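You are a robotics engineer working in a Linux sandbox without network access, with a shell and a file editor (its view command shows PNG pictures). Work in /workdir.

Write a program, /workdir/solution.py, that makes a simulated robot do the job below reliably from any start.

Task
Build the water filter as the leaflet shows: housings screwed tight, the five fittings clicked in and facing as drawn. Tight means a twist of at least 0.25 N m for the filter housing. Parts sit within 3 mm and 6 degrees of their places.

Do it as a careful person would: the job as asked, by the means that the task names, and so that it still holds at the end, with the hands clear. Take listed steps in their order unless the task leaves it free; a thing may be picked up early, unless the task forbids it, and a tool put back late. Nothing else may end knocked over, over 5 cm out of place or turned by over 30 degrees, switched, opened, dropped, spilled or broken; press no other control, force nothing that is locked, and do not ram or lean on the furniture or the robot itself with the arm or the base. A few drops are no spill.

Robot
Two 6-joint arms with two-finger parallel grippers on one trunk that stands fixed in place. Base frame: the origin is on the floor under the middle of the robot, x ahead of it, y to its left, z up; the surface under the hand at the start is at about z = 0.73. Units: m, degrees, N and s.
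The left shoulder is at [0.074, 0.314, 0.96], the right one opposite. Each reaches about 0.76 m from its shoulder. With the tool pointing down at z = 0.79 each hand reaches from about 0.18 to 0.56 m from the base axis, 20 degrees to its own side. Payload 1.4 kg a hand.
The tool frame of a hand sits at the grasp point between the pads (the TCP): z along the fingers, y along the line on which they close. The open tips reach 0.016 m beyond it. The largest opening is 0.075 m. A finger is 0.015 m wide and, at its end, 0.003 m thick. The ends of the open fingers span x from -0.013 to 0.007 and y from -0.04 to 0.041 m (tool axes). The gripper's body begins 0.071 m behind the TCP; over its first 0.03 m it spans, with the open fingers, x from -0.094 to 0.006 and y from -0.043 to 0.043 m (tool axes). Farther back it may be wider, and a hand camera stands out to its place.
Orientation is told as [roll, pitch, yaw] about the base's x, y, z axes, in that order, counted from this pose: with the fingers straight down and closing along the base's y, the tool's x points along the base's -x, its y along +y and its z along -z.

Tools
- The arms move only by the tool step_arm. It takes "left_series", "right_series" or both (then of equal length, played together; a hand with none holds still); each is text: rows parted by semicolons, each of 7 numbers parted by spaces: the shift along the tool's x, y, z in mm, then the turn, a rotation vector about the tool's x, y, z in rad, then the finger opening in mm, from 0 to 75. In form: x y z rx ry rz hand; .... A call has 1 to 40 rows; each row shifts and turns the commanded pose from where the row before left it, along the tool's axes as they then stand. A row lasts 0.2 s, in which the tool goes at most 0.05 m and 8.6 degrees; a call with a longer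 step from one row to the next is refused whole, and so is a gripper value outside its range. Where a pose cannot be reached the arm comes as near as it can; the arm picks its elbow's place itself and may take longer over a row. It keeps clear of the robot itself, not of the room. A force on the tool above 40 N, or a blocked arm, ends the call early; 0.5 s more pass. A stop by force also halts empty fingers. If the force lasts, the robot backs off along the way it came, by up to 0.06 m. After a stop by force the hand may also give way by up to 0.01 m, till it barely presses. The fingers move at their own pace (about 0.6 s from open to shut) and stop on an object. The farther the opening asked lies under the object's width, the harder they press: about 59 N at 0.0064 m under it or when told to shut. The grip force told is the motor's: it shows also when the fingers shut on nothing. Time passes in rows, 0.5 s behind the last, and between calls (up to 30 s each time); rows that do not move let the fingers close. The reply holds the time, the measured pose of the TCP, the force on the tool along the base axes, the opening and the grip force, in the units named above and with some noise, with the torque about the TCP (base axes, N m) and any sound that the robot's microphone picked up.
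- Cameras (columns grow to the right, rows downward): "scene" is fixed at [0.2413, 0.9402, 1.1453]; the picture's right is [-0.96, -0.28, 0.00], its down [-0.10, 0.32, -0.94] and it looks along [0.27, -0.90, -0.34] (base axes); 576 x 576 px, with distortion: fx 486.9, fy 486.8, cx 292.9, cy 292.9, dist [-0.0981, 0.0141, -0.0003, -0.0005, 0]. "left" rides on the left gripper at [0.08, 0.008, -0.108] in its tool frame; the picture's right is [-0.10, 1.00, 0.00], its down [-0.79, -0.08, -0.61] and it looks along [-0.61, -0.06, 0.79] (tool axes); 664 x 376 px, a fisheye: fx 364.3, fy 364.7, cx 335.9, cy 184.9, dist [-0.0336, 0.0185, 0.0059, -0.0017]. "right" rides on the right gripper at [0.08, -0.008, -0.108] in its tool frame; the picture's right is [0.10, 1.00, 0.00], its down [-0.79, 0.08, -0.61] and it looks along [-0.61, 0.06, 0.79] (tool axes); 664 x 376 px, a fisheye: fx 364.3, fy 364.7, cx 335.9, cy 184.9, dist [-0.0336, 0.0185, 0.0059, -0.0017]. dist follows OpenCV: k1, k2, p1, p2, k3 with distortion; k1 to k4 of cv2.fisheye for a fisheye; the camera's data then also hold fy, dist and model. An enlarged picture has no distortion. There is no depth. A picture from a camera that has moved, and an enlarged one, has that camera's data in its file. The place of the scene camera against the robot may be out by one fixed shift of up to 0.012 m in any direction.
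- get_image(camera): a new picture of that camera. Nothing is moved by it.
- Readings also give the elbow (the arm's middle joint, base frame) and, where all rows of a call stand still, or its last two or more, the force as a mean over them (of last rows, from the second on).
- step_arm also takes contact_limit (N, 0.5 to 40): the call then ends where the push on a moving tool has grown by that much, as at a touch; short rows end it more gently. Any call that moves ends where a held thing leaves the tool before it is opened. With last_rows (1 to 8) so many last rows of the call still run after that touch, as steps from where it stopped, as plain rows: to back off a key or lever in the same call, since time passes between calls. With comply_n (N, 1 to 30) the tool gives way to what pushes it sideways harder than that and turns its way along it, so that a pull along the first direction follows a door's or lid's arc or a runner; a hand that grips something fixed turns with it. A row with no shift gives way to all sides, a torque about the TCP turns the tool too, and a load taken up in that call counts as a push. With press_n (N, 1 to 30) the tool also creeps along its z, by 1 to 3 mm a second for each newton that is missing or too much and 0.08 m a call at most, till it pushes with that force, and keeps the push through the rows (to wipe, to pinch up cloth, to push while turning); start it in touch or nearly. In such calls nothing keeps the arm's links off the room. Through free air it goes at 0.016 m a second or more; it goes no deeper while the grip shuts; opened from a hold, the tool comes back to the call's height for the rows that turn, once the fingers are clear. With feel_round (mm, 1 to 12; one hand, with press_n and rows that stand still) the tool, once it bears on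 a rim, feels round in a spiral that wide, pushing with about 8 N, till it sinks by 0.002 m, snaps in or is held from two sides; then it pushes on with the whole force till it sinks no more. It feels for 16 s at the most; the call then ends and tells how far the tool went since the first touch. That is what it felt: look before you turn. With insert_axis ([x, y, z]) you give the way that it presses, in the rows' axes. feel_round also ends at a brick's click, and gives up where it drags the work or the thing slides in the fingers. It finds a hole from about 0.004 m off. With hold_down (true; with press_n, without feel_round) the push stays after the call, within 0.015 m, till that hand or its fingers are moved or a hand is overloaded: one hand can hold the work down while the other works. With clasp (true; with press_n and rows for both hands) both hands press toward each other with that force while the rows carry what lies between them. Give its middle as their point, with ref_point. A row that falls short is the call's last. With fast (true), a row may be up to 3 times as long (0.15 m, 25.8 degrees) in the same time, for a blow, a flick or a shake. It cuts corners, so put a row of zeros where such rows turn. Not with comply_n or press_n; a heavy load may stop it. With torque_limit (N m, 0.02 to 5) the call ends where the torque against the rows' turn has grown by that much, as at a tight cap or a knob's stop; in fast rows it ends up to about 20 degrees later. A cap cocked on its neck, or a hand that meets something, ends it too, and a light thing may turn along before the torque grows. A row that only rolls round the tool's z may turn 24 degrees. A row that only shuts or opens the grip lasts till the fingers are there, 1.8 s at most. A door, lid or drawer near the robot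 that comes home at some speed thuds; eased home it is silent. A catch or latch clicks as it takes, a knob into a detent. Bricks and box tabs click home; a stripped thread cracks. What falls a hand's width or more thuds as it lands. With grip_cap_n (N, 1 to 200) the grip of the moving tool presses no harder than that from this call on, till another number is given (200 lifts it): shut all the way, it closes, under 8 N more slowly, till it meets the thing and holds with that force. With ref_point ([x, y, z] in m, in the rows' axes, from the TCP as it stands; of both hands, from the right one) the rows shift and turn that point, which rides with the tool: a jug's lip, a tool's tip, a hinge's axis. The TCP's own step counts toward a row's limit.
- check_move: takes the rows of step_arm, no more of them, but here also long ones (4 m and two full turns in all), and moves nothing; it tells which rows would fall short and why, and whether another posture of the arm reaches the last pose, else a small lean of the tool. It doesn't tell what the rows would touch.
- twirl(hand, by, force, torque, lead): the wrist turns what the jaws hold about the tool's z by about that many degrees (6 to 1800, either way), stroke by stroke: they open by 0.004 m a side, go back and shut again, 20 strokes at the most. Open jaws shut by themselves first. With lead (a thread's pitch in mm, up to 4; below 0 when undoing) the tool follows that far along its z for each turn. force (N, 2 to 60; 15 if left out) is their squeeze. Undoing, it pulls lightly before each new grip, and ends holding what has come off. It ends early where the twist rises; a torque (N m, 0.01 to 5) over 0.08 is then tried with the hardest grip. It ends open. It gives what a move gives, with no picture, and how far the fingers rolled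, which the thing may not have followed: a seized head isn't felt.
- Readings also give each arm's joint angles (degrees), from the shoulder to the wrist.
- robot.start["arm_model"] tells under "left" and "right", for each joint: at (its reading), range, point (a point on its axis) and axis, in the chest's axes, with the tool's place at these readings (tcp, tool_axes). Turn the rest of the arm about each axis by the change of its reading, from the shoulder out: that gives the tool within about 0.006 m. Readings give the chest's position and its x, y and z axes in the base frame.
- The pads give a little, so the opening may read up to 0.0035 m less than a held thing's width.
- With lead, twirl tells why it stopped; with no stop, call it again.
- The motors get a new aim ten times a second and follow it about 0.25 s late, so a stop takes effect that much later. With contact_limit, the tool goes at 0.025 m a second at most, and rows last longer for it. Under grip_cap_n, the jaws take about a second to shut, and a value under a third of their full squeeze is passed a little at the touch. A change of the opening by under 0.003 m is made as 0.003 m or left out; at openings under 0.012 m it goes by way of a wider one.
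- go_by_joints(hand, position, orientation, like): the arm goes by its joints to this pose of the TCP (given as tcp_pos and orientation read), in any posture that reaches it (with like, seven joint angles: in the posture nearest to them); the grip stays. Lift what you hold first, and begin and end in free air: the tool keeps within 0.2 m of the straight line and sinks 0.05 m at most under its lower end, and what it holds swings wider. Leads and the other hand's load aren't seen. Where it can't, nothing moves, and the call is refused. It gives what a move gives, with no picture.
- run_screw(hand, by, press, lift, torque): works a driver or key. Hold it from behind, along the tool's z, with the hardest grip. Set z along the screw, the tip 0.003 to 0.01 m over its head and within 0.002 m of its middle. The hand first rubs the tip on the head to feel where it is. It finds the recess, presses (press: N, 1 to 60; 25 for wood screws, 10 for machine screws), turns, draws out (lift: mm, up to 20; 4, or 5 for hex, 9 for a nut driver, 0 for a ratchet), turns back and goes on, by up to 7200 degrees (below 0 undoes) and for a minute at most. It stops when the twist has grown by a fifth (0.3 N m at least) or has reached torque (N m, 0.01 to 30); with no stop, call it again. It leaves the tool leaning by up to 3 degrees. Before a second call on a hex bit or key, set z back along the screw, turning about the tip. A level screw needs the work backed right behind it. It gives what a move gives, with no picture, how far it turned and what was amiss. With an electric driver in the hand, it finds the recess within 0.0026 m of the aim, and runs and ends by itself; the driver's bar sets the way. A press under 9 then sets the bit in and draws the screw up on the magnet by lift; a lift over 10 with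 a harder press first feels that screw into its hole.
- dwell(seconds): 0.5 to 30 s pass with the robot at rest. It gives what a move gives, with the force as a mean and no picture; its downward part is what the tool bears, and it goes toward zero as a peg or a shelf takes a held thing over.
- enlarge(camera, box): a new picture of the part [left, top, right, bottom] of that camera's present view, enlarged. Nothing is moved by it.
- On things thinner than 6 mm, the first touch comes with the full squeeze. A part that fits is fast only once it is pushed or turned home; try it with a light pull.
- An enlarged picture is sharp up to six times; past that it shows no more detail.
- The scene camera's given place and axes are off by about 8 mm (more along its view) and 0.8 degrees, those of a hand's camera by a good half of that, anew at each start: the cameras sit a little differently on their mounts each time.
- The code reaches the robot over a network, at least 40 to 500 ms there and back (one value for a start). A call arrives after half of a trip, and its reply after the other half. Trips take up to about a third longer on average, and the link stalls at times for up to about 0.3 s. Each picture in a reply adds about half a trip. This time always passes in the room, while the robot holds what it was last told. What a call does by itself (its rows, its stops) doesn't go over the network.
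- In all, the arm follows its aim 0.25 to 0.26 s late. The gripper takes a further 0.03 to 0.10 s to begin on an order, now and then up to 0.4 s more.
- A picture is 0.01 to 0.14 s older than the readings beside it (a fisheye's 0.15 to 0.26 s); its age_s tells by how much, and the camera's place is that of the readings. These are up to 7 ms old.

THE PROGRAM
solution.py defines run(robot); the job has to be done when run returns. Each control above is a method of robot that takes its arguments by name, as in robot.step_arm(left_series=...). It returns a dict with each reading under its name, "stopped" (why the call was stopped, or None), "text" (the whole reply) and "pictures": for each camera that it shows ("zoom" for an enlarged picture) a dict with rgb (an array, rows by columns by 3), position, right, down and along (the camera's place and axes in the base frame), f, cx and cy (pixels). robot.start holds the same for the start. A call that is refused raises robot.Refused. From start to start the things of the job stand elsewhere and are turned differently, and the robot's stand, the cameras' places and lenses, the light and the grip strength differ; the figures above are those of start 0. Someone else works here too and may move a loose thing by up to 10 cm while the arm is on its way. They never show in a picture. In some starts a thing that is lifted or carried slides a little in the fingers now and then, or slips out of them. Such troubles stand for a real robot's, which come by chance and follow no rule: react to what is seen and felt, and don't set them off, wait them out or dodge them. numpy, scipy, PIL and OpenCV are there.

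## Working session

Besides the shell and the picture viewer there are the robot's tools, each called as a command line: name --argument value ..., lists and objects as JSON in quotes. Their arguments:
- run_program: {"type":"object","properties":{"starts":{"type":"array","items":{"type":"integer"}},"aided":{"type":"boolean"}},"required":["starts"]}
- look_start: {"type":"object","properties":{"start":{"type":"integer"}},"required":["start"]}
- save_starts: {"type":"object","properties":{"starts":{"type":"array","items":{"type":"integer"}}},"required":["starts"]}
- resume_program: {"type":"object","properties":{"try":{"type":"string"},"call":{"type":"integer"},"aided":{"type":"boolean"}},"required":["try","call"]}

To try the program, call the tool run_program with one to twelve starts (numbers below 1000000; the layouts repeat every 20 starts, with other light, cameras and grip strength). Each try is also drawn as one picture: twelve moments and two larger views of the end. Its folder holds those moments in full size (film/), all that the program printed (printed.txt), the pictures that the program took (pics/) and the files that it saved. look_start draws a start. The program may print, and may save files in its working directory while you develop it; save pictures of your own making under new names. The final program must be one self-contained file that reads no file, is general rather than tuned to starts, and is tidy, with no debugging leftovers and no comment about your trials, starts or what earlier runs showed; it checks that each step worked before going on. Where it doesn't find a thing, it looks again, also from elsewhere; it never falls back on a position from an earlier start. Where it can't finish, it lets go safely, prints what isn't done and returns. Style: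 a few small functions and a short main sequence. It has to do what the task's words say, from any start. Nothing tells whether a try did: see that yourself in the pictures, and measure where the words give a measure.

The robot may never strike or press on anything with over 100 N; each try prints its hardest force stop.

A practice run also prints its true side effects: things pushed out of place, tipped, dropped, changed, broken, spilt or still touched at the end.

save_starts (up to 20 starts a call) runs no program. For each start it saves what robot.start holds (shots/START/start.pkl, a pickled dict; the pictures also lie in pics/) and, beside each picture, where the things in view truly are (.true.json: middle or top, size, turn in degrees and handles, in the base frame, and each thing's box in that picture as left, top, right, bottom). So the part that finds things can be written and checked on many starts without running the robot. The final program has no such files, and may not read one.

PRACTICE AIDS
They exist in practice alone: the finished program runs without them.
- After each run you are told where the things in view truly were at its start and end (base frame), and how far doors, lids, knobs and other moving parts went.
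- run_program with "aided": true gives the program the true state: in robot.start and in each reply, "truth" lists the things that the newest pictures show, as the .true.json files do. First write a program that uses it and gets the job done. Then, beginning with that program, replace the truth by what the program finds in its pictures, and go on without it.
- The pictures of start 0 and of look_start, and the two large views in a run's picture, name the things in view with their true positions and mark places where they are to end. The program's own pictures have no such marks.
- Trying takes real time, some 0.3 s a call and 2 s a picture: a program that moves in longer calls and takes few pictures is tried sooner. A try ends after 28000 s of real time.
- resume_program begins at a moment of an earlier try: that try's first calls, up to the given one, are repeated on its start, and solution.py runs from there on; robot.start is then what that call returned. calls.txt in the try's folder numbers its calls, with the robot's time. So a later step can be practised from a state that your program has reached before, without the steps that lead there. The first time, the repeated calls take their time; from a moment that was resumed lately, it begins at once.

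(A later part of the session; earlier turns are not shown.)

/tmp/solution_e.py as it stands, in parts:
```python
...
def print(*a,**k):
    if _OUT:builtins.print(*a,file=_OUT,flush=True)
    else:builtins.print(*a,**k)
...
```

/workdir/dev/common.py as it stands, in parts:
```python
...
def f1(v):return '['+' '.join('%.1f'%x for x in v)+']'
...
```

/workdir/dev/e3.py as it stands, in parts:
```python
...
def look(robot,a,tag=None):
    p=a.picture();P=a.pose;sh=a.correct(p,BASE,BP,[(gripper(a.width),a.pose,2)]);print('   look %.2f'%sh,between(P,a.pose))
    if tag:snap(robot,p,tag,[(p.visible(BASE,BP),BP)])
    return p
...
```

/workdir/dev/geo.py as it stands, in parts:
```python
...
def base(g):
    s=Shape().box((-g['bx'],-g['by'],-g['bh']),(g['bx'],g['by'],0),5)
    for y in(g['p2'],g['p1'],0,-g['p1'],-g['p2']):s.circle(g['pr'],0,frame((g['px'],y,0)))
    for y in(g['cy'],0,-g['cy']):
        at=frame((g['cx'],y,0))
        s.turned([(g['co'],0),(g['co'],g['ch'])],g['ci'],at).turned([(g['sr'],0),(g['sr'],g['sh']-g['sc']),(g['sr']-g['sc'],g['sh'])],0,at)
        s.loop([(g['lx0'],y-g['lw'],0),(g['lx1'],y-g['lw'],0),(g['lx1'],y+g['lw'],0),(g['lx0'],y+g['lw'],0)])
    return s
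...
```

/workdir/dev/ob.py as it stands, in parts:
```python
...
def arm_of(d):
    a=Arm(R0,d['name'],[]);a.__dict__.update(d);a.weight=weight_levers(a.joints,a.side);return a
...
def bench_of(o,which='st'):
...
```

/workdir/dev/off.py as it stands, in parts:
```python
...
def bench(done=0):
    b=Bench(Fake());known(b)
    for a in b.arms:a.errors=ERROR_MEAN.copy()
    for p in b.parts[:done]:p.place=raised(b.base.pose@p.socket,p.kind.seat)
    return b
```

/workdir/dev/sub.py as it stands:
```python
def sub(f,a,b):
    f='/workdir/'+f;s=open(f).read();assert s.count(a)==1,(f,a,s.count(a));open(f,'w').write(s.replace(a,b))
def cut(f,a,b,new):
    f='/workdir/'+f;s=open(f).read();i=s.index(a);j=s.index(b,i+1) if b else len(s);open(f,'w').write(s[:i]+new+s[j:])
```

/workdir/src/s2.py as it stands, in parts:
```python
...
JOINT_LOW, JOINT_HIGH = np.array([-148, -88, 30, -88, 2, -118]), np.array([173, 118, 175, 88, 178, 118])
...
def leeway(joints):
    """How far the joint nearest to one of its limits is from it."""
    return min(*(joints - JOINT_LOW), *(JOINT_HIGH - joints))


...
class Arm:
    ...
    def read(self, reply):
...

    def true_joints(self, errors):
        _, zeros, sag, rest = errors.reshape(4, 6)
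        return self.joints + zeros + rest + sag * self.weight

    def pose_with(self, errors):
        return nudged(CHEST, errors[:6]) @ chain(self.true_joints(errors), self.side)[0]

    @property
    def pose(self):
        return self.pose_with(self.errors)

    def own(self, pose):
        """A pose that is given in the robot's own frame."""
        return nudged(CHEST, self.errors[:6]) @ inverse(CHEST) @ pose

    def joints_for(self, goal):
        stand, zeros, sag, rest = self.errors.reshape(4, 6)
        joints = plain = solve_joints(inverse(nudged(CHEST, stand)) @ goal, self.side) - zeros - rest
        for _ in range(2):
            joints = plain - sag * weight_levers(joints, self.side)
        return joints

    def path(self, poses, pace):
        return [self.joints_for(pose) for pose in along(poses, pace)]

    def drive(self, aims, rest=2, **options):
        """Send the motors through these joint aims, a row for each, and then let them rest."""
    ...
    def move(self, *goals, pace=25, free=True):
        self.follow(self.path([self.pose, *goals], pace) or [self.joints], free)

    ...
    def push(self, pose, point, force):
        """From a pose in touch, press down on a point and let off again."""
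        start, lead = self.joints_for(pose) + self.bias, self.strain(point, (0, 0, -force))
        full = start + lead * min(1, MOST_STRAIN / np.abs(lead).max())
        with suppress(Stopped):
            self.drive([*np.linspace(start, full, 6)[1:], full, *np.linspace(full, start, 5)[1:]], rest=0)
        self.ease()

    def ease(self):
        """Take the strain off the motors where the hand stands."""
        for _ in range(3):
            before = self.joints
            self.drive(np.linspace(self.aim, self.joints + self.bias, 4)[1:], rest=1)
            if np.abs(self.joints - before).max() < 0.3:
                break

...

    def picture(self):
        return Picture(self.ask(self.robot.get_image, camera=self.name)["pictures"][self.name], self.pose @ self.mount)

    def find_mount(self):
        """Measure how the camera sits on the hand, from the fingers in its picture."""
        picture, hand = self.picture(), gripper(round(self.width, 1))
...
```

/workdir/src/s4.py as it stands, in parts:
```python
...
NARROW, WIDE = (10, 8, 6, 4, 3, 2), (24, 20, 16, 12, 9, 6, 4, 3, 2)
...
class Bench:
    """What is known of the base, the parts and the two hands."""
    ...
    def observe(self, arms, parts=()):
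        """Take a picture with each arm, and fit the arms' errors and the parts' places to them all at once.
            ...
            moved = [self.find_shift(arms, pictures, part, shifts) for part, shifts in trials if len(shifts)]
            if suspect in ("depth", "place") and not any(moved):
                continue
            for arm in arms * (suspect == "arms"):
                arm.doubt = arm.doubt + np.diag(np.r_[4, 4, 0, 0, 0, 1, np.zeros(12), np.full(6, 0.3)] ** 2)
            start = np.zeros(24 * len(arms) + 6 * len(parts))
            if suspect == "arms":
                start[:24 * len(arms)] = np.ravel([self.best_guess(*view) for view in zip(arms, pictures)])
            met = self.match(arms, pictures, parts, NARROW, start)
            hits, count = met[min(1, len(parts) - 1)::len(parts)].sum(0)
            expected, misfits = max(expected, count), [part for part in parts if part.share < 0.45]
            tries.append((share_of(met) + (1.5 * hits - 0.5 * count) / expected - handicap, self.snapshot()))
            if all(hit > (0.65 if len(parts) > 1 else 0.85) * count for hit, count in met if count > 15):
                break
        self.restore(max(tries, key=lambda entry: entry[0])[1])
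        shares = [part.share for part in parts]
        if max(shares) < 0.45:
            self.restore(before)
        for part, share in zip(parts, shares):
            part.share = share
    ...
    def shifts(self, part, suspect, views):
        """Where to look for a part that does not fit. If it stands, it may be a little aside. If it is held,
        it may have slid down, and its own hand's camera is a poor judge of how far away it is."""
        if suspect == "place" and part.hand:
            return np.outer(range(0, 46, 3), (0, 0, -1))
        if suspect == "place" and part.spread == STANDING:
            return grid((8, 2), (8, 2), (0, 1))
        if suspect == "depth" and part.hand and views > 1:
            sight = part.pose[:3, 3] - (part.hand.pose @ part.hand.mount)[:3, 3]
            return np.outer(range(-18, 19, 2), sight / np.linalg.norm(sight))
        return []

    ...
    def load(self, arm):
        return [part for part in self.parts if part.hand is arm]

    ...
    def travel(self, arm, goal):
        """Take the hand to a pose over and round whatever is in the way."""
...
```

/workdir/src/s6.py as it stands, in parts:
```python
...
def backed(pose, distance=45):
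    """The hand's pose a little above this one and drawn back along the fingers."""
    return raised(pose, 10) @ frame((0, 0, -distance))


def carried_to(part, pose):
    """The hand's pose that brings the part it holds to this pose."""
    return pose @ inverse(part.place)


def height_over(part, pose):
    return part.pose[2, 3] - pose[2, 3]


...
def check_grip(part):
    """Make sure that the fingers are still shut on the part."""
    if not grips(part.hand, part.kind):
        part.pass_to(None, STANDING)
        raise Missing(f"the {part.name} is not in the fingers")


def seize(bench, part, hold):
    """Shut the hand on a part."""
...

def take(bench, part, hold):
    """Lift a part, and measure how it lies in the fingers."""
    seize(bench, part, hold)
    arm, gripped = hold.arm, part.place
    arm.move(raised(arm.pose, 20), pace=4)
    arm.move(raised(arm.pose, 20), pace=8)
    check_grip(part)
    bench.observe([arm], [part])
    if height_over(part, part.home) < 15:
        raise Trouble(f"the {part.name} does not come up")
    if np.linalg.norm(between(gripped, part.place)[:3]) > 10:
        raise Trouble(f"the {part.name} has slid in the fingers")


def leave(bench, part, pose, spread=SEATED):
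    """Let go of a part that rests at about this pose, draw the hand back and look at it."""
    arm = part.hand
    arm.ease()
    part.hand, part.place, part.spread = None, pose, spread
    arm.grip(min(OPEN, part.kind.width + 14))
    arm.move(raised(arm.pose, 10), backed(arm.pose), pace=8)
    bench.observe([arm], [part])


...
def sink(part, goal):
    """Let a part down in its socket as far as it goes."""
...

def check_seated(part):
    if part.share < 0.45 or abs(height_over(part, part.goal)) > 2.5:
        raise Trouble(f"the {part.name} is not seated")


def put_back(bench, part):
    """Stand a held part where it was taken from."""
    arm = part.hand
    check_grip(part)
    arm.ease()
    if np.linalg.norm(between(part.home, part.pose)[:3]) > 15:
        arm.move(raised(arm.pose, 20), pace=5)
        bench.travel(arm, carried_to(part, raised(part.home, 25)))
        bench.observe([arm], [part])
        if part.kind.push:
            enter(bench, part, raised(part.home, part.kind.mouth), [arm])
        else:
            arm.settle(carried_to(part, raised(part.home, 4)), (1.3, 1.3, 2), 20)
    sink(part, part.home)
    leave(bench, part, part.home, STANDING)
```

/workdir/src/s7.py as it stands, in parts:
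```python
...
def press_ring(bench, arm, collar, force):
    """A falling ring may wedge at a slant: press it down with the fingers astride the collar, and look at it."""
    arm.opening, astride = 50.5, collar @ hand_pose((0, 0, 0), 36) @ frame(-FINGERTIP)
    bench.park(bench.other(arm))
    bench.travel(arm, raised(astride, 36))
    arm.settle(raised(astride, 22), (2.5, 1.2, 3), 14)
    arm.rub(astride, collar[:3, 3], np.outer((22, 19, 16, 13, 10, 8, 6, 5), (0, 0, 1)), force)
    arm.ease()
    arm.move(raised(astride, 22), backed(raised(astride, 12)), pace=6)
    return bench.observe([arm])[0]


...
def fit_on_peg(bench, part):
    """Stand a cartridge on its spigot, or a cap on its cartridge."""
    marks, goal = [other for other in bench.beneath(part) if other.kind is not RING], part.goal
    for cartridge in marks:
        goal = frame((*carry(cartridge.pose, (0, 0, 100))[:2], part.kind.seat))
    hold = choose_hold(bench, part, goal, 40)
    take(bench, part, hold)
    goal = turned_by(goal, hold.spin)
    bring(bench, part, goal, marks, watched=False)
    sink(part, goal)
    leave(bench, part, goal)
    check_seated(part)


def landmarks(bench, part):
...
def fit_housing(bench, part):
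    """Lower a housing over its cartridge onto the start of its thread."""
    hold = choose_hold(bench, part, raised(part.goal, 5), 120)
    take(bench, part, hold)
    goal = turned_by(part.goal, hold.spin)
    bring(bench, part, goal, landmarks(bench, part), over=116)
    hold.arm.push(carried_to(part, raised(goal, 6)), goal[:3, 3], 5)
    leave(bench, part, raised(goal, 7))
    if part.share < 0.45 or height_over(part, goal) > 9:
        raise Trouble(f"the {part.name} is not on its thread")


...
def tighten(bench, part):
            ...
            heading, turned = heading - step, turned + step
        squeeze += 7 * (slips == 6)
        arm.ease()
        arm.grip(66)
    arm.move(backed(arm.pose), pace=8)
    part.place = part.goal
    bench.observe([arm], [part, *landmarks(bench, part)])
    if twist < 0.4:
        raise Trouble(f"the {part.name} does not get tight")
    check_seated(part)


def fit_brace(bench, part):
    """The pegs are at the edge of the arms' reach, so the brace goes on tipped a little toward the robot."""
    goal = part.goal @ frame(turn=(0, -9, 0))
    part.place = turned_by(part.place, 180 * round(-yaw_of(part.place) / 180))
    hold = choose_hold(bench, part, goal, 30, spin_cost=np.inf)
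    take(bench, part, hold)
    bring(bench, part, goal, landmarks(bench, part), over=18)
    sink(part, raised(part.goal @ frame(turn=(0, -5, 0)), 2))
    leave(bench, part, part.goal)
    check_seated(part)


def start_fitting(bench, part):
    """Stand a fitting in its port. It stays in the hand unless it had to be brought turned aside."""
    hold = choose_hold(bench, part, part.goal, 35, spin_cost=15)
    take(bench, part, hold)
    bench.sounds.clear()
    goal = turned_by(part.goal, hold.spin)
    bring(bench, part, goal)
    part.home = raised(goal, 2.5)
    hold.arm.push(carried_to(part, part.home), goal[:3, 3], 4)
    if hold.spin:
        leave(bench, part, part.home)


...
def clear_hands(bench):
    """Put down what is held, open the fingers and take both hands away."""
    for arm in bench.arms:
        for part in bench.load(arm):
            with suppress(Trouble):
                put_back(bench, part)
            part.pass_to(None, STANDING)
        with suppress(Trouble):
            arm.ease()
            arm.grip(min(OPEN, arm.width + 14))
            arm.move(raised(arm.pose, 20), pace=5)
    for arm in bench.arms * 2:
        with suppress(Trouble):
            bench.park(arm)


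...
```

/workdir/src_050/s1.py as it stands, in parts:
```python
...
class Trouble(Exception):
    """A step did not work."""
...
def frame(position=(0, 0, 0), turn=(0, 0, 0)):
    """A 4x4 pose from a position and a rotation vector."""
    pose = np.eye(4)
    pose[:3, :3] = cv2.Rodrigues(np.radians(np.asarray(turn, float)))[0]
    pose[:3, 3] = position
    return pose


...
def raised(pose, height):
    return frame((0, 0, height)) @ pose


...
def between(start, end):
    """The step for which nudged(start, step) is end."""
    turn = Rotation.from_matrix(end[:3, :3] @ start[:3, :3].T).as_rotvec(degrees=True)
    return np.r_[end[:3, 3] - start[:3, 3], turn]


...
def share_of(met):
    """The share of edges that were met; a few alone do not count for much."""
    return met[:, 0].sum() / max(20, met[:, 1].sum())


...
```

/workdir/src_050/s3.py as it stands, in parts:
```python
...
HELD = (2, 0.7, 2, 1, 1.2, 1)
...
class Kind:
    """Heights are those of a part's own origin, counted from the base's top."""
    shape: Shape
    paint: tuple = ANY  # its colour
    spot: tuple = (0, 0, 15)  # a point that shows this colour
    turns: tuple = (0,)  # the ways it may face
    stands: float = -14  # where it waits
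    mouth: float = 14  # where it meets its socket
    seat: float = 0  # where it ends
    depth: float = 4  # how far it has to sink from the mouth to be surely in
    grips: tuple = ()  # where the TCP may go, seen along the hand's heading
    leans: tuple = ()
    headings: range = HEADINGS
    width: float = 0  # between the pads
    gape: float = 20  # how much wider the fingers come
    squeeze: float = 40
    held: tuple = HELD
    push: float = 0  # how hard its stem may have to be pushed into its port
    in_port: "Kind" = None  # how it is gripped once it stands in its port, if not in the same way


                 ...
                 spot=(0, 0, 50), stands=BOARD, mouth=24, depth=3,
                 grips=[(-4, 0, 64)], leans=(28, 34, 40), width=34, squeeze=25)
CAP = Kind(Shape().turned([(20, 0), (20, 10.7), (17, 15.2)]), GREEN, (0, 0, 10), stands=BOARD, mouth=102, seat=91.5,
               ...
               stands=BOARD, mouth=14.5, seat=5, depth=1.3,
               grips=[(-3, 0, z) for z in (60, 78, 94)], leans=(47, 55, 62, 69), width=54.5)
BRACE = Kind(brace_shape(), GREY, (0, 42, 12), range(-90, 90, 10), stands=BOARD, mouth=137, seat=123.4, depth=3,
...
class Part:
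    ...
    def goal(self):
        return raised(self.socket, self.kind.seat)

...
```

```bash
cd /workdir && d=runs/045_start20; awk '/^STEP fit_housing/{p=1} /^STEP tighten/{p=0} p' $d/out.txt | grep -E 'STEP|enter|rub|push|leave' | cut -c1-170; d=runs/050_start39; awk '/^STEP fit_housing/{p=1} /^STEP tighten/{p=0} p' $d/out.txt | grep -E 'STEP|enter|rub|push|leave' | cut -c1-170
```

```text
STEP fit_housing_housing2 call 288 t639 cpu130
 316 leave b0.00 [-5.2 -0.7 -1.2] housing 2 0.72 d[0.3 -0.1 0.2] at[65.0 -379.1 -29.5 0.1 0.2 0.0] T76,-380,36/-90.0/0 w68.8
 341 enter b0.89 [0.3 0.1 -0.8] [-0.2 0.1 0.3] housing 2 0.75 d[0.0 0.0 0.2] at[36.5 82.6 20.6 0.5 -0.2 49.7] T38,81,85/-33.0/1 0.51 0.00 w53.6
    rub 344 [-3.5 2.7 2.3 0.3 0.1 0.5]
 349 enter b0.91 [1.8 -1.9 -1.2] [-0.1 0.1 0.2] housing 2 0.82 d[-0.1 -0.7 2.1] at[37.3 83.2 18.5 0.0 -0.7 49.6] T38,83,83/-33.0/1 0.48 0.00 w53.6
    rub 353 [-2.1 2.0 1.0 -0.3 0.2 0.6]
    rub 354 [-2.2 1.8 0.8 0.0 0.0 0.2]
    rub 355 [-2.4 1.8 0.9 0.4 -0.2 -0.1]
 360 enter b0.87 [-0.4 1.6 0.5] [0.0 0.0 0.1] housing 2 0.83 d[0.4 -0.4 -0.9] at[33.5 84.2 23.8 -0.1 0.5 49.9] T34,83,88/-32.0/1 0.80 0.00 w53.6
    rub 363 [-2.6 3.5 1.5 -0.2 -0.0 0.7]
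    rub 364 [-2.6 3.6 1.7 0.0 -0.1 0.6]
    rub 365 [-2.7 3.3 1.7 0.4 -0.3 0.4]
 371 enter b0.88 [1.4 -1.6 -1.1] [-0.0 0.1 0.1] housing 2 0.83 d[0.2 0.0 0.0] at[38.1 84.0 23.9 0.5 -0.5 49.7] T38,83,90/-32.0/0 0.64 0.00 w53.6
    rub 374 [-0.6 3.0 0.2 0.3 0.1 0.3]
    rub 375 [-0.7 2.9 0.2 0.6 -0.1 0.2]
    rub 376 [-0.8 3.0 0.6 1.0 -0.5 -0.2]
    rub 377 [-1.0 2.8 0.7 1.2 -0.7 -0.5]
 383 enter b0.84 [0.8 -1.2 -0.5] [-0.1 0.0 0.1] housing 2 0.79 d[0.6 -0.2 -2.6] at[32.6 83.6 24.0 -0.4 1.0 50.0] T36,83,89/-31.0/1 0.65 0.00 w53.6
    rub 388 [-0.8 2.2 1.1 0.1 -0.1 0.4]
    rub 389 [-1.0 2.1 1.1 0.2 -0.2 0.0]
    rub 390 [-1.2 2.4 1.0 0.7 -0.6 -0.3]
 396 enter b0.88 [1.9 -2.6 -1.3] [-1.0 -0.9 1.3] housing 2 0.81 d[0.6 0.5 -0.9] at[35.9 83.3 23.7 0.8 0.3 50.6] T36,84,90/-31.0/0 0.77 0.00 w53.6
    rub 399 [0.9 0.3 0.1 -0.4 0.3 -0.3]
    push 402 -5 [0.2 0.9 1.9 -0.4 0.0 -0.2] 
 406 leave b0.00 [0.4 0.8 1.2] housing 2 0.70 d[-0.1 -0.1 0.7] at[34.4 84.9 12.7 0.1 1.7 50.0] T36,86,78/-31.0/0 w68.4
STEP fit_housing_housing1 call 489 t1111 cpu155
 513 enter b0.94 [1.3 -0.2 1.0] [0.0 -0.0 0.2] housing 1 0.86 d[0.7 -0.1 -0.6] at[33.6 -0.2 22.1 -0.1 0.4 90.3] T34,2,88/-4.0/1 0.87 0.69 w53.4
    rub 517 [-0.5 -1.3 -0.0 0.0 0.3 -0.3]
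    push 520 -5 [-0.9 -1.7 1.6 -0.2 0.3 -0.4] 
 524 leave b0.00 [0.4 0.6 0.8] housing 1 0.83 d[-0.1 -0.1 0.9] at[34.4 -0.1 12.9 0.3 0.1 90.0] T34,1,78/-5.0/0 w68.4
STEP fit_housing_housing3 call 619 t1425 cpu168
 644 enter b0.85 [1.0 -0.4 -0.5] [0.1 -0.0 0.1] housing 3 0.85 d[0.1 -0.2 -0.0] at[33.4 -86.3 20.3 -0.5 0.5 0.1] T34,-85,87/-90.0/0 0.81 0.88 w54.2
    rub 647 [-3.2 0.2 0.3 -0.1 0.3 0.3]
 652 enter b0.68 [1.5 -0.2 0.4] [0.0 -0.0 0.1] housing 3 0.83 d[0.6 -0.1 -0.4] at[33.0 -85.1 21.7 -0.2 0.3 0.0] T34,-84,89/-90.0/0 0.81 0.89 w54.2
    rub 656 [-0.2 -0.6 -0.4 -0.4 0.4 -0.0]
    push 659 -5 [-0.9 -0.7 1.3 -0.7 0.3 -0.1] 
 663 leave b0.61 [0.3 1.3 1.0] housing 3 0.68 d[-0.2 -0.2 -0.1] at[34.3 -85.2 11.9 -0.1 0.6 -0.0] T34,-84,78/-89.0/0 w68.2
STEP fit_housing_housing2 call 317 t706 cpu128
 341 enter b0.88 [0.5 -0.7 -1.1] [-0.0 0.1 0.2] housing 2 0.89 d[-0.3 -0.1 0.4] at[35.3 84.4 21.4 -0.0 -0.2 60.0] T36,84,88/-30.0/0 0.66 0.00 w53.6
    rub 343 [-2.0 -0.3 1.3 0.0 0.1 0.2]
 348 enter b0.87 [0.6 -0.9 -0.4] [0.0 0.0 0.0] housing 2 0.88 d[-0.7 -0.2 2.0] at[36.6 85.6 22.1 0.5 -1.1 59.7] T36,85,89/-30.0/1 0.73 0.00 w53.6
    rub 350 [-0.7 1.2 0.0 0.1 0.4 -0.1]
    push 353 -5 [-0.5 0.5 1.8 0.0 0.4 -0.1]
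 357 leave b0.00 [0.9 -1.2 -0.4] housing 2 0.84 d[-0.0 0.1 0.3] at[34.5 85.1 12.3 -0.5 0.5 60.0] T34,85,78/-30.0/0 w68.6
STEP fit_housing_housing1 call 448 t1037 cpu141
 474 enter b0.86 [0.4 -0.6 -0.3] [0.1 -0.1 0.1] housing 1 0.90 d[0.0 -0.1 0.0] at[32.2 0.4 20.8 0.1 0.4 89.7] T32,2,87/0.0/0 0.97 0.87 w54.2
    rub 478 [-3.1 0.2 0.8 0.3 0.3 0.3]
 483 enter b0.84 [-0.3 0.3 -1.1] [0.1 -0.0 0.1] housing 1 0.88 d[-0.0 -0.0 -0.1] at[34.0 -1.6 20.8 -0.2 0.4 89.7] T34,0,88/0.0/0 0.95 0.91 w54.2
    rub 485 [-1.0 1.1 -1.0 -0.2 0.5 -0.1]
    push 488 -5 [-1.4 1.1 0.4 -0.2 0.4 0.0]
 492 leave b0.00 [1.0 -2.0 -0.8] housing 1 0.86 d[-0.1 0.2 0.1] at[34.4 0.2 12.1 0.4 -0.5 90.0] T34,1,78/-1.0/0 w68.3
STEP fit_housing_housing3 call 574 t1360 cpu153
 598 enter b0.85 [-1.0 1.2 -0.6] [0.1 0.0 0.1] housing 3 0.93 d[-0.4 0.2 0.4] at[36.2 -86.3 22.4 0.3 -0.2 10.0] T36,-85,89/-80.0/0 0.87 0.89 w54.2
    rub 603 [-3.4 -1.3 0.6 0.1 0.4 0.1]
 608 enter b0.83 [0.5 -1.7 -0.0] [0.1 0.0 0.1] housing 3 0.92 d[0.2 -0.1 -0.2] at[34.3 -88.4 20.5 0.2 0.2 9.7] T34,-87,87/-80.0/0 0.87 0.88 w54.1
    rub 611 [-0.4 0.0 -0.6 -0.1 0.4 0.0]
    push 614 -5 [-0.5 -0.7 1.3 -0.1 0.2 -0.1]
 618 leave b0.65 [0.3 0.1 0.0] housing 3 0.75 d[-0.1 -0.1 -0.2] at[34.4 -85.1 11.8 -0.1 0.5 10.0] T34,-84,78/-78.0/0 w68.1
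```

```bash
cd /workdir && grep -A14 'STEP start_fitting_tap' runs/05*_start38/out.txt | cut -c1-210; python3 - <<'E'
import pickle,glob,numpy as np
for d in glob.glob('/workdir/runs/05*_start38'):
    L=pickle.load(open(d+'/log.pkl','rb'))
    import re
    ns=[int(l.split()[0]) for l in open(d+'/out.txt') if ' take ' in l and ' tap ' in l]
    for n in ns:
        for e in L:
            if n-4<=e['n']<n and e['call']=='step_arm':print(d[-12:],e['n'],e['r']['right_tcp_pos'],e['r']['right_ft_force'],e['r']['right_joint angles'])
E
```

```text
runs/050_start38/out.txt:STEP start_fitting_tap call 937 t2506 cpu402
runs/050_start38/out.txt-HOLD tap right z 42 lean 55 head -20 spin 0 mark -10.2
runs/050_start38/out.txt- 940 seize b1.00 [-0.7 1.3 -0.6] tap 0.53 d[1.4 -0.2 -0.1] at[-50.8 -230.4 -12.7 1.3 -0.6 2.2]  w30.7
runs/050_start38/out.txt- 948 take b0.99 [-0.3 -0.9 -0.9] tap 0.67 d[-2.2 0.8 1.0] at[-49.2 -228.7 26.5 0.7 -2.5 0.1]  w10.8
runs/050_start38/out.txt-  eye [-68.9 93.5 81.0]
runs/050_start38/out.txt- 952 bring b0.88 [0.6 1.0 0.8] [0.8 0.4 0.3] tap 0.66 d[0.2 0.2 0.1] at[-51.3 -122.1 32.4 -0.3 2.4 -3.0]  w10.8
runs/050_start38/out.txt- 955 enter b0.91 [-0.6 0.6 -1.2] [0.1 0.0 0.0] tap 0.69 d[1.2 -0.4 -1.7] at[-49.3 -122.2 19.3 -0.2 3.9 -3.5]  w10.8
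runs/050_start38/out.txt-    rub 959 [-0.8 0.2 1.7 0.4 0.0 0.2]
runs/050_start38/out.txt-    push 961 -4 [0.4 -1.0 4.7 -0.0 -0.1 -0.3]
runs/050_start38/out.txt- 966 enter b0.88 [1.6 -1.0 -1.2] [1.2 0.7 0.8] tap 0.65 d[-0.3 -0.1 0.5] at[-43.5 -123.5 20.7 0.0 -0.3 0.7]  w10.8
runs/050_start38/out.txt-    rub 969 [1.0 -0.8 1.3 -0.1 0.0 -0.1]
runs/050_start38/out.txt-    push 971 -4 [0.2 0.8 4.9 0.3 -0.4 0.0]
runs/050_start38/out.txt-    rub 972 [1.1 -1.0 0.6 0.4 -0.5 -0.4]
runs/050_start38/out.txt-    push 974 -4 [0.6 0.6 3.5 0.3 -0.3 -0.2]
runs/050_start38/out.txt-    rub 975 [1.2 -1.4 -1.5 0.9 -0.6 -0.6]
/051_start38 805 [0.4819, -0.1736, 0.8027] [-0.7, 0.2, -0.1] [27.2, 30.2, 0.0, 128.1, -24.8, 126.0, 29.1]
/051_start38 806 [0.4819, -0.1736, 0.8027] [-0.1, 0.9, -0.5] [27.2, 30.2, 0.0, 128.1, -24.8, 126.0, 29.1]
/051_start38 807 [0.4824, -0.1724, 0.8044] [7.6, 2.0, -7.5] [26.9, 29.6, 0.0, 126.7, -21.2, 124.9, 30.2]
/051_start38 808 [0.4838, -0.1733, 0.8057] [9.3, 2.1, -11.4] [26.1, 29.2, 0.0, 125.4, -18.2, 123.5, 31.1]
/050_start38 944 [0.4762, -0.1709, 0.8048] [-0.2, 0.2, -0.1] [28.4, 29.6, 0.0, 128.1, -22.8, 128.1, 31.2]
/050_start38 945 [0.4762, -0.1709, 0.8048] [0.5, 0.4, 0.4] [28.4, 29.6, 0.0, 128.1, -22.8, 128.1, 31.2]
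/050_start38 946 [0.4766, -0.1701, 0.8254] [0.9, 0.9, -1.1] [28.5, 25.7, 0.0, 127.4, -18.4, 127.9, 31.4]
/050_start38 947 [0.476, -0.1697, 0.8442] [-1.2, -0.9, -0.6] [28.5, 22.4, 0.0, 126.4, -13.8, 127.8, 31.4]
```

```bash
cd /workdir && export OMP_NUM_THREADS=1 && cat > /tmp/p.py <<'E'
exec(open('dev/sub.py').read())
sub('src/s3.py',"""    held: tuple = HELD
""","""    held: tuple = HELD
    slides: float = 18  # how far it can slide down in the fingers and still be held
""")
sub('src/s3.py',"""leans=(28, 34, 40), width=34, squeeze=25)""","""leans=(28, 34, 40), width=34, squeeze=25, slides=45)""")
sub('src/s3.py',"""leans=(47, 55, 62, 69), width=54.5)""","""leans=(47, 55, 62, 69), width=54.5, slides=45)""")
sub('src/s4.py',"np.outer(range(0, 46, 3), (0, 0, -1))","np.outer(range(0, part.kind.slides + 1, 3), (0, 0, -1))")
sub('src/s3.py',"slides: float","slides: int")
sub('src/s2.py',"""    def picture(self):
""","""    def picture(self):
        if leeway(self.joints) < 5:  # near a limit, the arm is slow to come to rest
            with suppress(Stopped):
                self.drive([], 5)
""")
sub('src/s6.py','''def take(bench, part, hold):
    """Lift a part, and measure how it lies in the fingers."""
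    seize(bench, part, hold)
    arm, gripped = hold.arm, part.place
    arm.move(raised(arm.pose, 20), pace=4)
    arm.move(raised(arm.pose, 20), pace=8)
    check_grip(part)
    bench.observe([arm], [part])
''','''def rises(part, height):
    """Pull a held part up gently, and tell whether it comes."""
    start = part.pose
    part.hand.move(raised(part.hand.pose, height), pace=4)
    return height_over(part, start) > height / 5


def take(bench, part, hold):
    """Lift a part, and measure how it lies in the fingers."""
    seize(bench, part, hold)
    arm, gripped = hold.arm, part.place
    if rises(part, 20):
        arm.move(raised(arm.pose, 20), pace=8)
        check_grip(part)
        bench.observe([arm], [part])
''')
sub('src/s6.py','''    arm.move(raised(arm.pose, 10), backed(arm.pose), pace=8)
    bench.observe([arm], [part])
''','''    arm.move(raised(arm.pose, 10), backed(arm.pose), pace=8)
    bench.observe([arm], [part])
''')
sub('src/s6.py','''        arm.ease()
        arm.move(raised(arm.pose, 10), pace=4)
    raise''','''        arm.ease()
        if not rises(part, 10):  # its socket has taken it after all
            return arm.ease()
    raise''')
cut('src/s6.py','def check_seated(part):','def put_back','''def check_down(part, pose, allowed=5):
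    """Make sure that a held part has gone down to this pose, before it is let go."""
    if height_over(part, pose) > allowed:
        raise Trouble(f"the {part.name} does not go down")


def check_seated(bench, part, pose, allowed=2.5):
    """Make sure that a part has been seen at this pose; in doubt, both hands take another look."""
    def seated():
        return part.share > 0.45 and abs(height_over(part, pose)) < allowed
    if not seated():
        part.place = pose
        bench.observe(bench.arms, [part])
    if not seated():
        raise Trouble(f"the {part.name} is not seated")


''')
sub('src/s6.py','''        arm.move(raised(arm.pose, 20), pace=5)
        bench.travel(arm, carried_to(part, raised(part.home, 25)))''','''        if not rises(part, 20):
            raise Trouble(f"the {part.name} is stuck")
        bench.travel(arm, carried_to(part, raised(part.home, 25)))''')
sub('src/s7.py','''    sink(part, goal)
    leave(bench, part, goal)
    check_seated(part)
''','''    sink(part, goal)
    check_down(part, goal)
    leave(bench, part, goal)
    check_seated(bench, part, goal)
''')
sub('src/s7.py','''    if part.share < 0.45 or height_over(part, goal) > 9:
        raise Trouble(f"the {part.name} is not on its thread")
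''','''    check_seated(bench, part, raised(goal, 7), 2)
''')
sub('src/s7.py','''does not get tight")
    check_seated(part)''','''does not get tight")
    check_seated(bench, part, part.goal)''')
sub('src/s7.py','''    leave(bench, part, part.goal)
    check_seated(part)
''','''    check_down(part, part.goal, 7)
    leave(bench, part, part.goal)
    check_seated(bench, part, part.goal)
''')
sub('src/s7.py','''    part.home = raised(goal, 2.5)
    hold.arm.push(carried_to(part, part.home), goal[:3, 3], 4)
''','''    hold.arm.push(carried_to(part, raised(goal, 2.5)), goal[:3, 3], 4)
    check_down(part, goal, 9.5)
    part.home = raised(goal, 2.5)
''')
E
python3 /tmp/p.py && dev/mk.sh && cat > /tmp/b.py <<'E'
import sys;sys.path.insert(0,'dev')
from ob import *
import time
m0=Bench.match;REC=[]
def match(b,arms,pics,parts,reaches,start=None):
    P=[a.pose for a in arms]
    met=m0(b,arms,pics,parts,reaches,start);sus=sys._getframe(1).f_locals.get('suspect')
    REC.append((sus,share_of(met),[p.share for p in parts],[a.errors.copy() for a in arms],[between(p,a.pose)[:3] for p,a in zip(P,arms)]));return met
Bench.match=match
for d in sorted(glob.glob('runs/052*')):
    if d.endswith('60') :continue
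    for k,o in enumerate(pickle.load(open(d+'/obs.pkl','rb'))):
        j=max(np.linalg.norm(between(arm_of(x).pose,arm_of(y).pose)[:3]) for x,y in zip(o['st']['arms'],o['after']['arms']))
        if j<4.5:continue
        b,P,arms=bench_of(o);REC.clear();S._obs(b,arms,[P[n] for n in o['parts']])
        win=[r for r in REC if all(np.allclose(e,a.errors) for e,a in zip(r[3],arms))]
        if win and win[0][0]=='arms':print(d[-2:],o['st']['n'],o['tag'],o['parts'][:1],'| first %.2f'%REC[0][1],np.round(REC[0][2],2),'| arms %.2f'%win[0][1],np.round(win[0][2],2),*[f1(v) for v in win[0][4]],flush=True)
E
timeout 560 python3 /tmp/b.py
```

```text
46 23 look_round [] | first 0.45 [0.45] | arms 0.87 [0.87] [9.3 -4.4 1.9]
49 660 bring ['brace'] | first 0.76 [0.92 0.71 0.55 0.73 0.66] | arms 0.90 [0.98 0.89 0.72 0.85 0.9 ] [-2.6 3.8 -7.1] [-0.3 0.8 -0.5]
49 690 leave ['brace'] | first 0.27 [0.3  0.27] | arms 0.38 [0.54 0.31] [-4.4 -33.2 2.2]
56 8 look_round [] | first 0.37 [0.37] | arms 0.80 [0.8] [18.2 10.1 1.7]
56 239 seize ['cap 1'] | first 0.30 [0.77 0.12] | arms 0.39 [1.   0.17] [5.2 -2.6 0.5]
56 698 leave ['brace'] | first 0.32 [0.43 0.26] | arms 0.98 [1.   0.97] [-10.0 2.1 -7.7]
56 702 seize ['drain'] | first 0.48 [0.56 0.3 ] | arms 0.97 [0.99 0.91] [9.2 -0.7 0.5]
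```

```bash
cd /workdir && python3 - <<'E'
import pickle,glob,numpy as np
for d in sorted(glob.glob('/workdir/runs/05[02]*')):
    L={e['n']:e for e in pickle.load(open(d+'/log.pkl','rb'))}
    for l in open(d+'/out.txt'):
        if ' leave ' in l and ' brace ' in l:
            n=int(l.split()[0]);a='left' if 'left_series' in L[n-1]['args'] else 'right'
            print(d[-11:],a[0],l[:58].strip(),[L[k]['r'][a+'_joint angles'][3] for k in range(n-6,n)],len(L[n-1]['args'][a+'_series'].split(';')),round(L[n-1]['r']['clock']-L[n-2]['r']['clock'],1))
E
```

```text
050_start32 l 737 leave b1.00 [-2.9 1.9 -11.9] brace 0.95 d[-0.3 0.1 0. [50.3, 50.4, 38.3, 37.9, 37.9, 16.0] 12 3.2
050_start33 l 729 leave b1.00 [0.3 2.2 -0.3] brace 0.90 d[0.2 -0.2 0.1] [55.5, 55.7, 46.5, 46.2, 46.2, 33.5] 12 3.1
050_start34 l 740 leave b1.00 [-0.1 0.9 -1.6] brace 0.89 d[-0.1 0.1 -0. [55.8, 55.6, 46.5, 46.4, 46.4, 32.0] 12 3.1
050_start35 l 738 leave b1.00 [-1.5 2.3 -2.2] brace 0.87 d[0.8 -0.3 -0. [58.2, 49.1, 48.6, 48.7, 48.7, 35.3] 12 3.0
050_start36 l 722 leave b1.00 [-8.5 2.2 -5.0] brace 0.96 d[0.6 0.2 -0.1 [33.8, 36.4, 37.0, 37.0, 37.0, 24.2] 12 3.1
050_start37 l 720 leave b1.00 [1.1 2.3 -0.2] brace 0.98 d[-0.4 -0.1 0.8 [60.1, 52.0, 51.7, 51.7, 51.7, 42.5] 12 3.2
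050_start38 l 715 leave b1.00 [1.0 1.3 -0.7] brace 0.99 d[0.7 -0.1 -0.0 [61.7, 53.2, 52.7, 52.6, 52.6, 43.0] 12 3.3
050_start39 l 729 leave b1.00 [1.1 1.7 -0.6] brace 0.80 d[-0.2 -0.0 -0. [54.2, 45.6, 44.9, 44.9, 44.9, 33.5] 12 3.1
050_start40 l 723 leave b1.00 [-0.5 0.1 -0.7] brace 0.92 d[0.4 -0.0 -0. [53.3, 45.5, 46.4, 46.4, 47.6, 38.7] 12 3.0
050_start41 l 711 leave b1.00 [-0.1 1.2 -1.9] brace 0.99 d[-0.1 -0.0 -0 [53.9, 53.5, 53.6, 53.6, 53.6, 43.8] 12 2.9
050_start42 l 720 leave b1.00 [-0.4 0.3 -0.7] brace 0.96 d[0.0 -0.0 -0. [43.9, 43.2, 43.8, 43.8, 43.7, 34.3] 12 3.1
050_start43 l 810 leave b1.00 [0.4 2.9 -2.2] brace 0.93 d[-0.2 -0.2 -0. [58.3, 49.3, 48.9, 49.0, 48.9, 37.0] 12 3.1
052_start45 l 675 leave b1.00 [-0.3 1.0 -1.1] brace 0.98 d[0.3 -0.2 -0. [50.2, 50.3, 39.1, 39.3, 39.5, 25.0] 12 3.3
052_start46 l 655 leave b1.00 [0.8 1.2 -0.5] brace 0.86 d[0.2 0.0 -0.3] [56.2, 56.3, 47.3, 47.4, 47.4, 35.0] 12 3.0
052_start47 l 688 leave b1.00 [-0.7 -0.0 -0.9] brace 0.91 d[0.8 -0.1 -0 [57.1, 57.1, 48.4, 48.4, 48.4, 37.8] 12 3.4
052_start48 l 774 leave b1.00 [1.3 2.3 -0.6] brace 0.98 d[0.3 -0.1 0.2] [56.4, 56.4, 47.5, 47.2, 47.1, 37.7] 12 3.2
052_start49 l 691 leave b0.57 [-4.4 -33.3 2.1] brace 0.32 d[-0.0 -0.0 0 [24.0, 24.1, 23.3, 23.7, 24.4, 24.2] 12 3.2
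052_start50 l 660 leave b1.00 [-0.2 1.6 -0.9] brace 0.98 d[0.4 -0.3 -0. [52.9, 42.5, 43.3, 43.4, 43.3, 32.6] 12 3.2
052_start51 l 718 leave b1.00 [0.3 1.0 -0.4] brace 0.86 d[0.1 -0.0 -0.0 [52.9, 43.6, 43.4, 43.3, 43.3, 29.4] 12 3.2
052_start55 l 714 leave b1.00 [0.4 2.6 -1.2] brace 0.98 d[0.1 -0.2 -0.2 [58.0, 51.3, 50.7, 50.7, 50.7, 42.0] 12 3.3
052_start56 l 699 leave b1.00 [-10.0 2.2 -7.7] brace 0.96 d[0.4 0.1 0.4 [29.4, 29.9, 31.1, 34.9, 33.3, 24.7] 12 3.2
052_start62 l 718 leave b1.00 [0.5 2.6 -0.4] brace 0.87 d[-0.3 -0.2 0.5 [41.4, 40.9, 40.9, 40.9, 40.8, 18.9] 12 3.2
```

```bash
cd /workdir && export OMP_NUM_THREADS=1 && cat > /tmp/p.py <<'E'
exec(open('dev/sub.py').read())
sub('src/s2.py',"""        if leeway(self.joints) < 5:  # near a limit, the arm is slow to come to rest
""","""        if self.stretched:
""")
sub('src/s2.py',"""    def own(self, pose):
""","""    @property
    def stretched(self):
        \"\"\"Whether the elbow is so straight that the arm is slow to come to rest.\"\"\"
        return self.joints[2] < JOINT_LOW[2] + 2

    def own(self, pose):
""")
sub('src/s6.py','''    arm.move(raised(arm.pose, 10), backed(arm.pose), pace=8)
    bench.observe([arm], [part])
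''','''    arm.move(raised(arm.pose, 10), backed(arm.pose), pace=8)
    if arm.stretched:
        arm.move(frame((-20, 0, 0)) @ arm.pose, pace=8)
    bench.observe([arm], [part])
''')
sub('src/s4.py','''            met = self.match(arms, pictures, parts, NARROW, start)
''','''            met = self.match(arms, pictures, parts, NARROW, start)
            if suspect == "arms" and max(share_of(met), self.base.share) < 0.65:
                break
''')
E
python3 /tmp/p.py && dev/mk.sh && awk 'length>120{print FILENAME": "FNR}' src/s*.py; sed -n '/def observe/,/return pictures/p' src/s4.py
```

```text
    def observe(self, arms, parts=()):
        """Take a picture with each arm, and fit the arms' errors and the parts' places to them all at once.
        Each part, the base too, is left with the share of its edges that were met."""
        pictures, parts = [arm.picture() for arm in arms], [self.base, *parts]
        before, tries, expected, misfits = self.snapshot(), [], 20, []
        for suspect, handicap in SUSPECTS.items():
            self.restore(before)
            trials = [(part, self.shifts(part, suspect, len(arms))) for part in parts if part.hand or part in misfits]
            moved = [self.find_shift(arms, pictures, part, shifts) for part, shifts in trials if len(shifts)]
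            if suspect in ("depth", "place") and not any(moved):
                continue
            for arm in arms * (suspect == "arms"):
                arm.doubt = arm.doubt + np.diag(np.r_[4, 4, 0, 0, 0, 1, np.zeros(12), np.full(6, 0.3)] ** 2)
            start = np.zeros(24 * len(arms) + 6 * len(parts))
            if suspect == "arms":
                start[:24 * len(arms)] = np.ravel([self.best_guess(*view) for view in zip(arms, pictures)])
            met = self.match(arms, pictures, parts, NARROW, start)
            if suspect == "arms" and max(share_of(met), self.base.share) < 0.65:
                break
            hits, count = met[min(1, len(parts) - 1)::len(parts)].sum(0)
            expected, misfits = max(expected, count), [part for part in parts if part.share < 0.45]
            tries.append((share_of(met) + (1.5 * hits - 0.5 * count) / expected - handicap, self.snapshot()))
            if all(hit > (0.65 if len(parts) > 1 else 0.85) * count for hit, count in met if count > 15):
                break
        self.restore(max(tries, key=lambda entry: entry[0])[1])
        shares = [part.share for part in parts]
        if max(shares) < 0.45:
            self.restore(before)
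        for part, share in zip(parts, shares):
            part.share = share
        for arm, picture in zip(arms, pictures):
            picture.pose, picture.blockers = arm.pose @ arm.mount, [(gripper(round(arm.width)), arm.pose, 2)]
        return pictures
```

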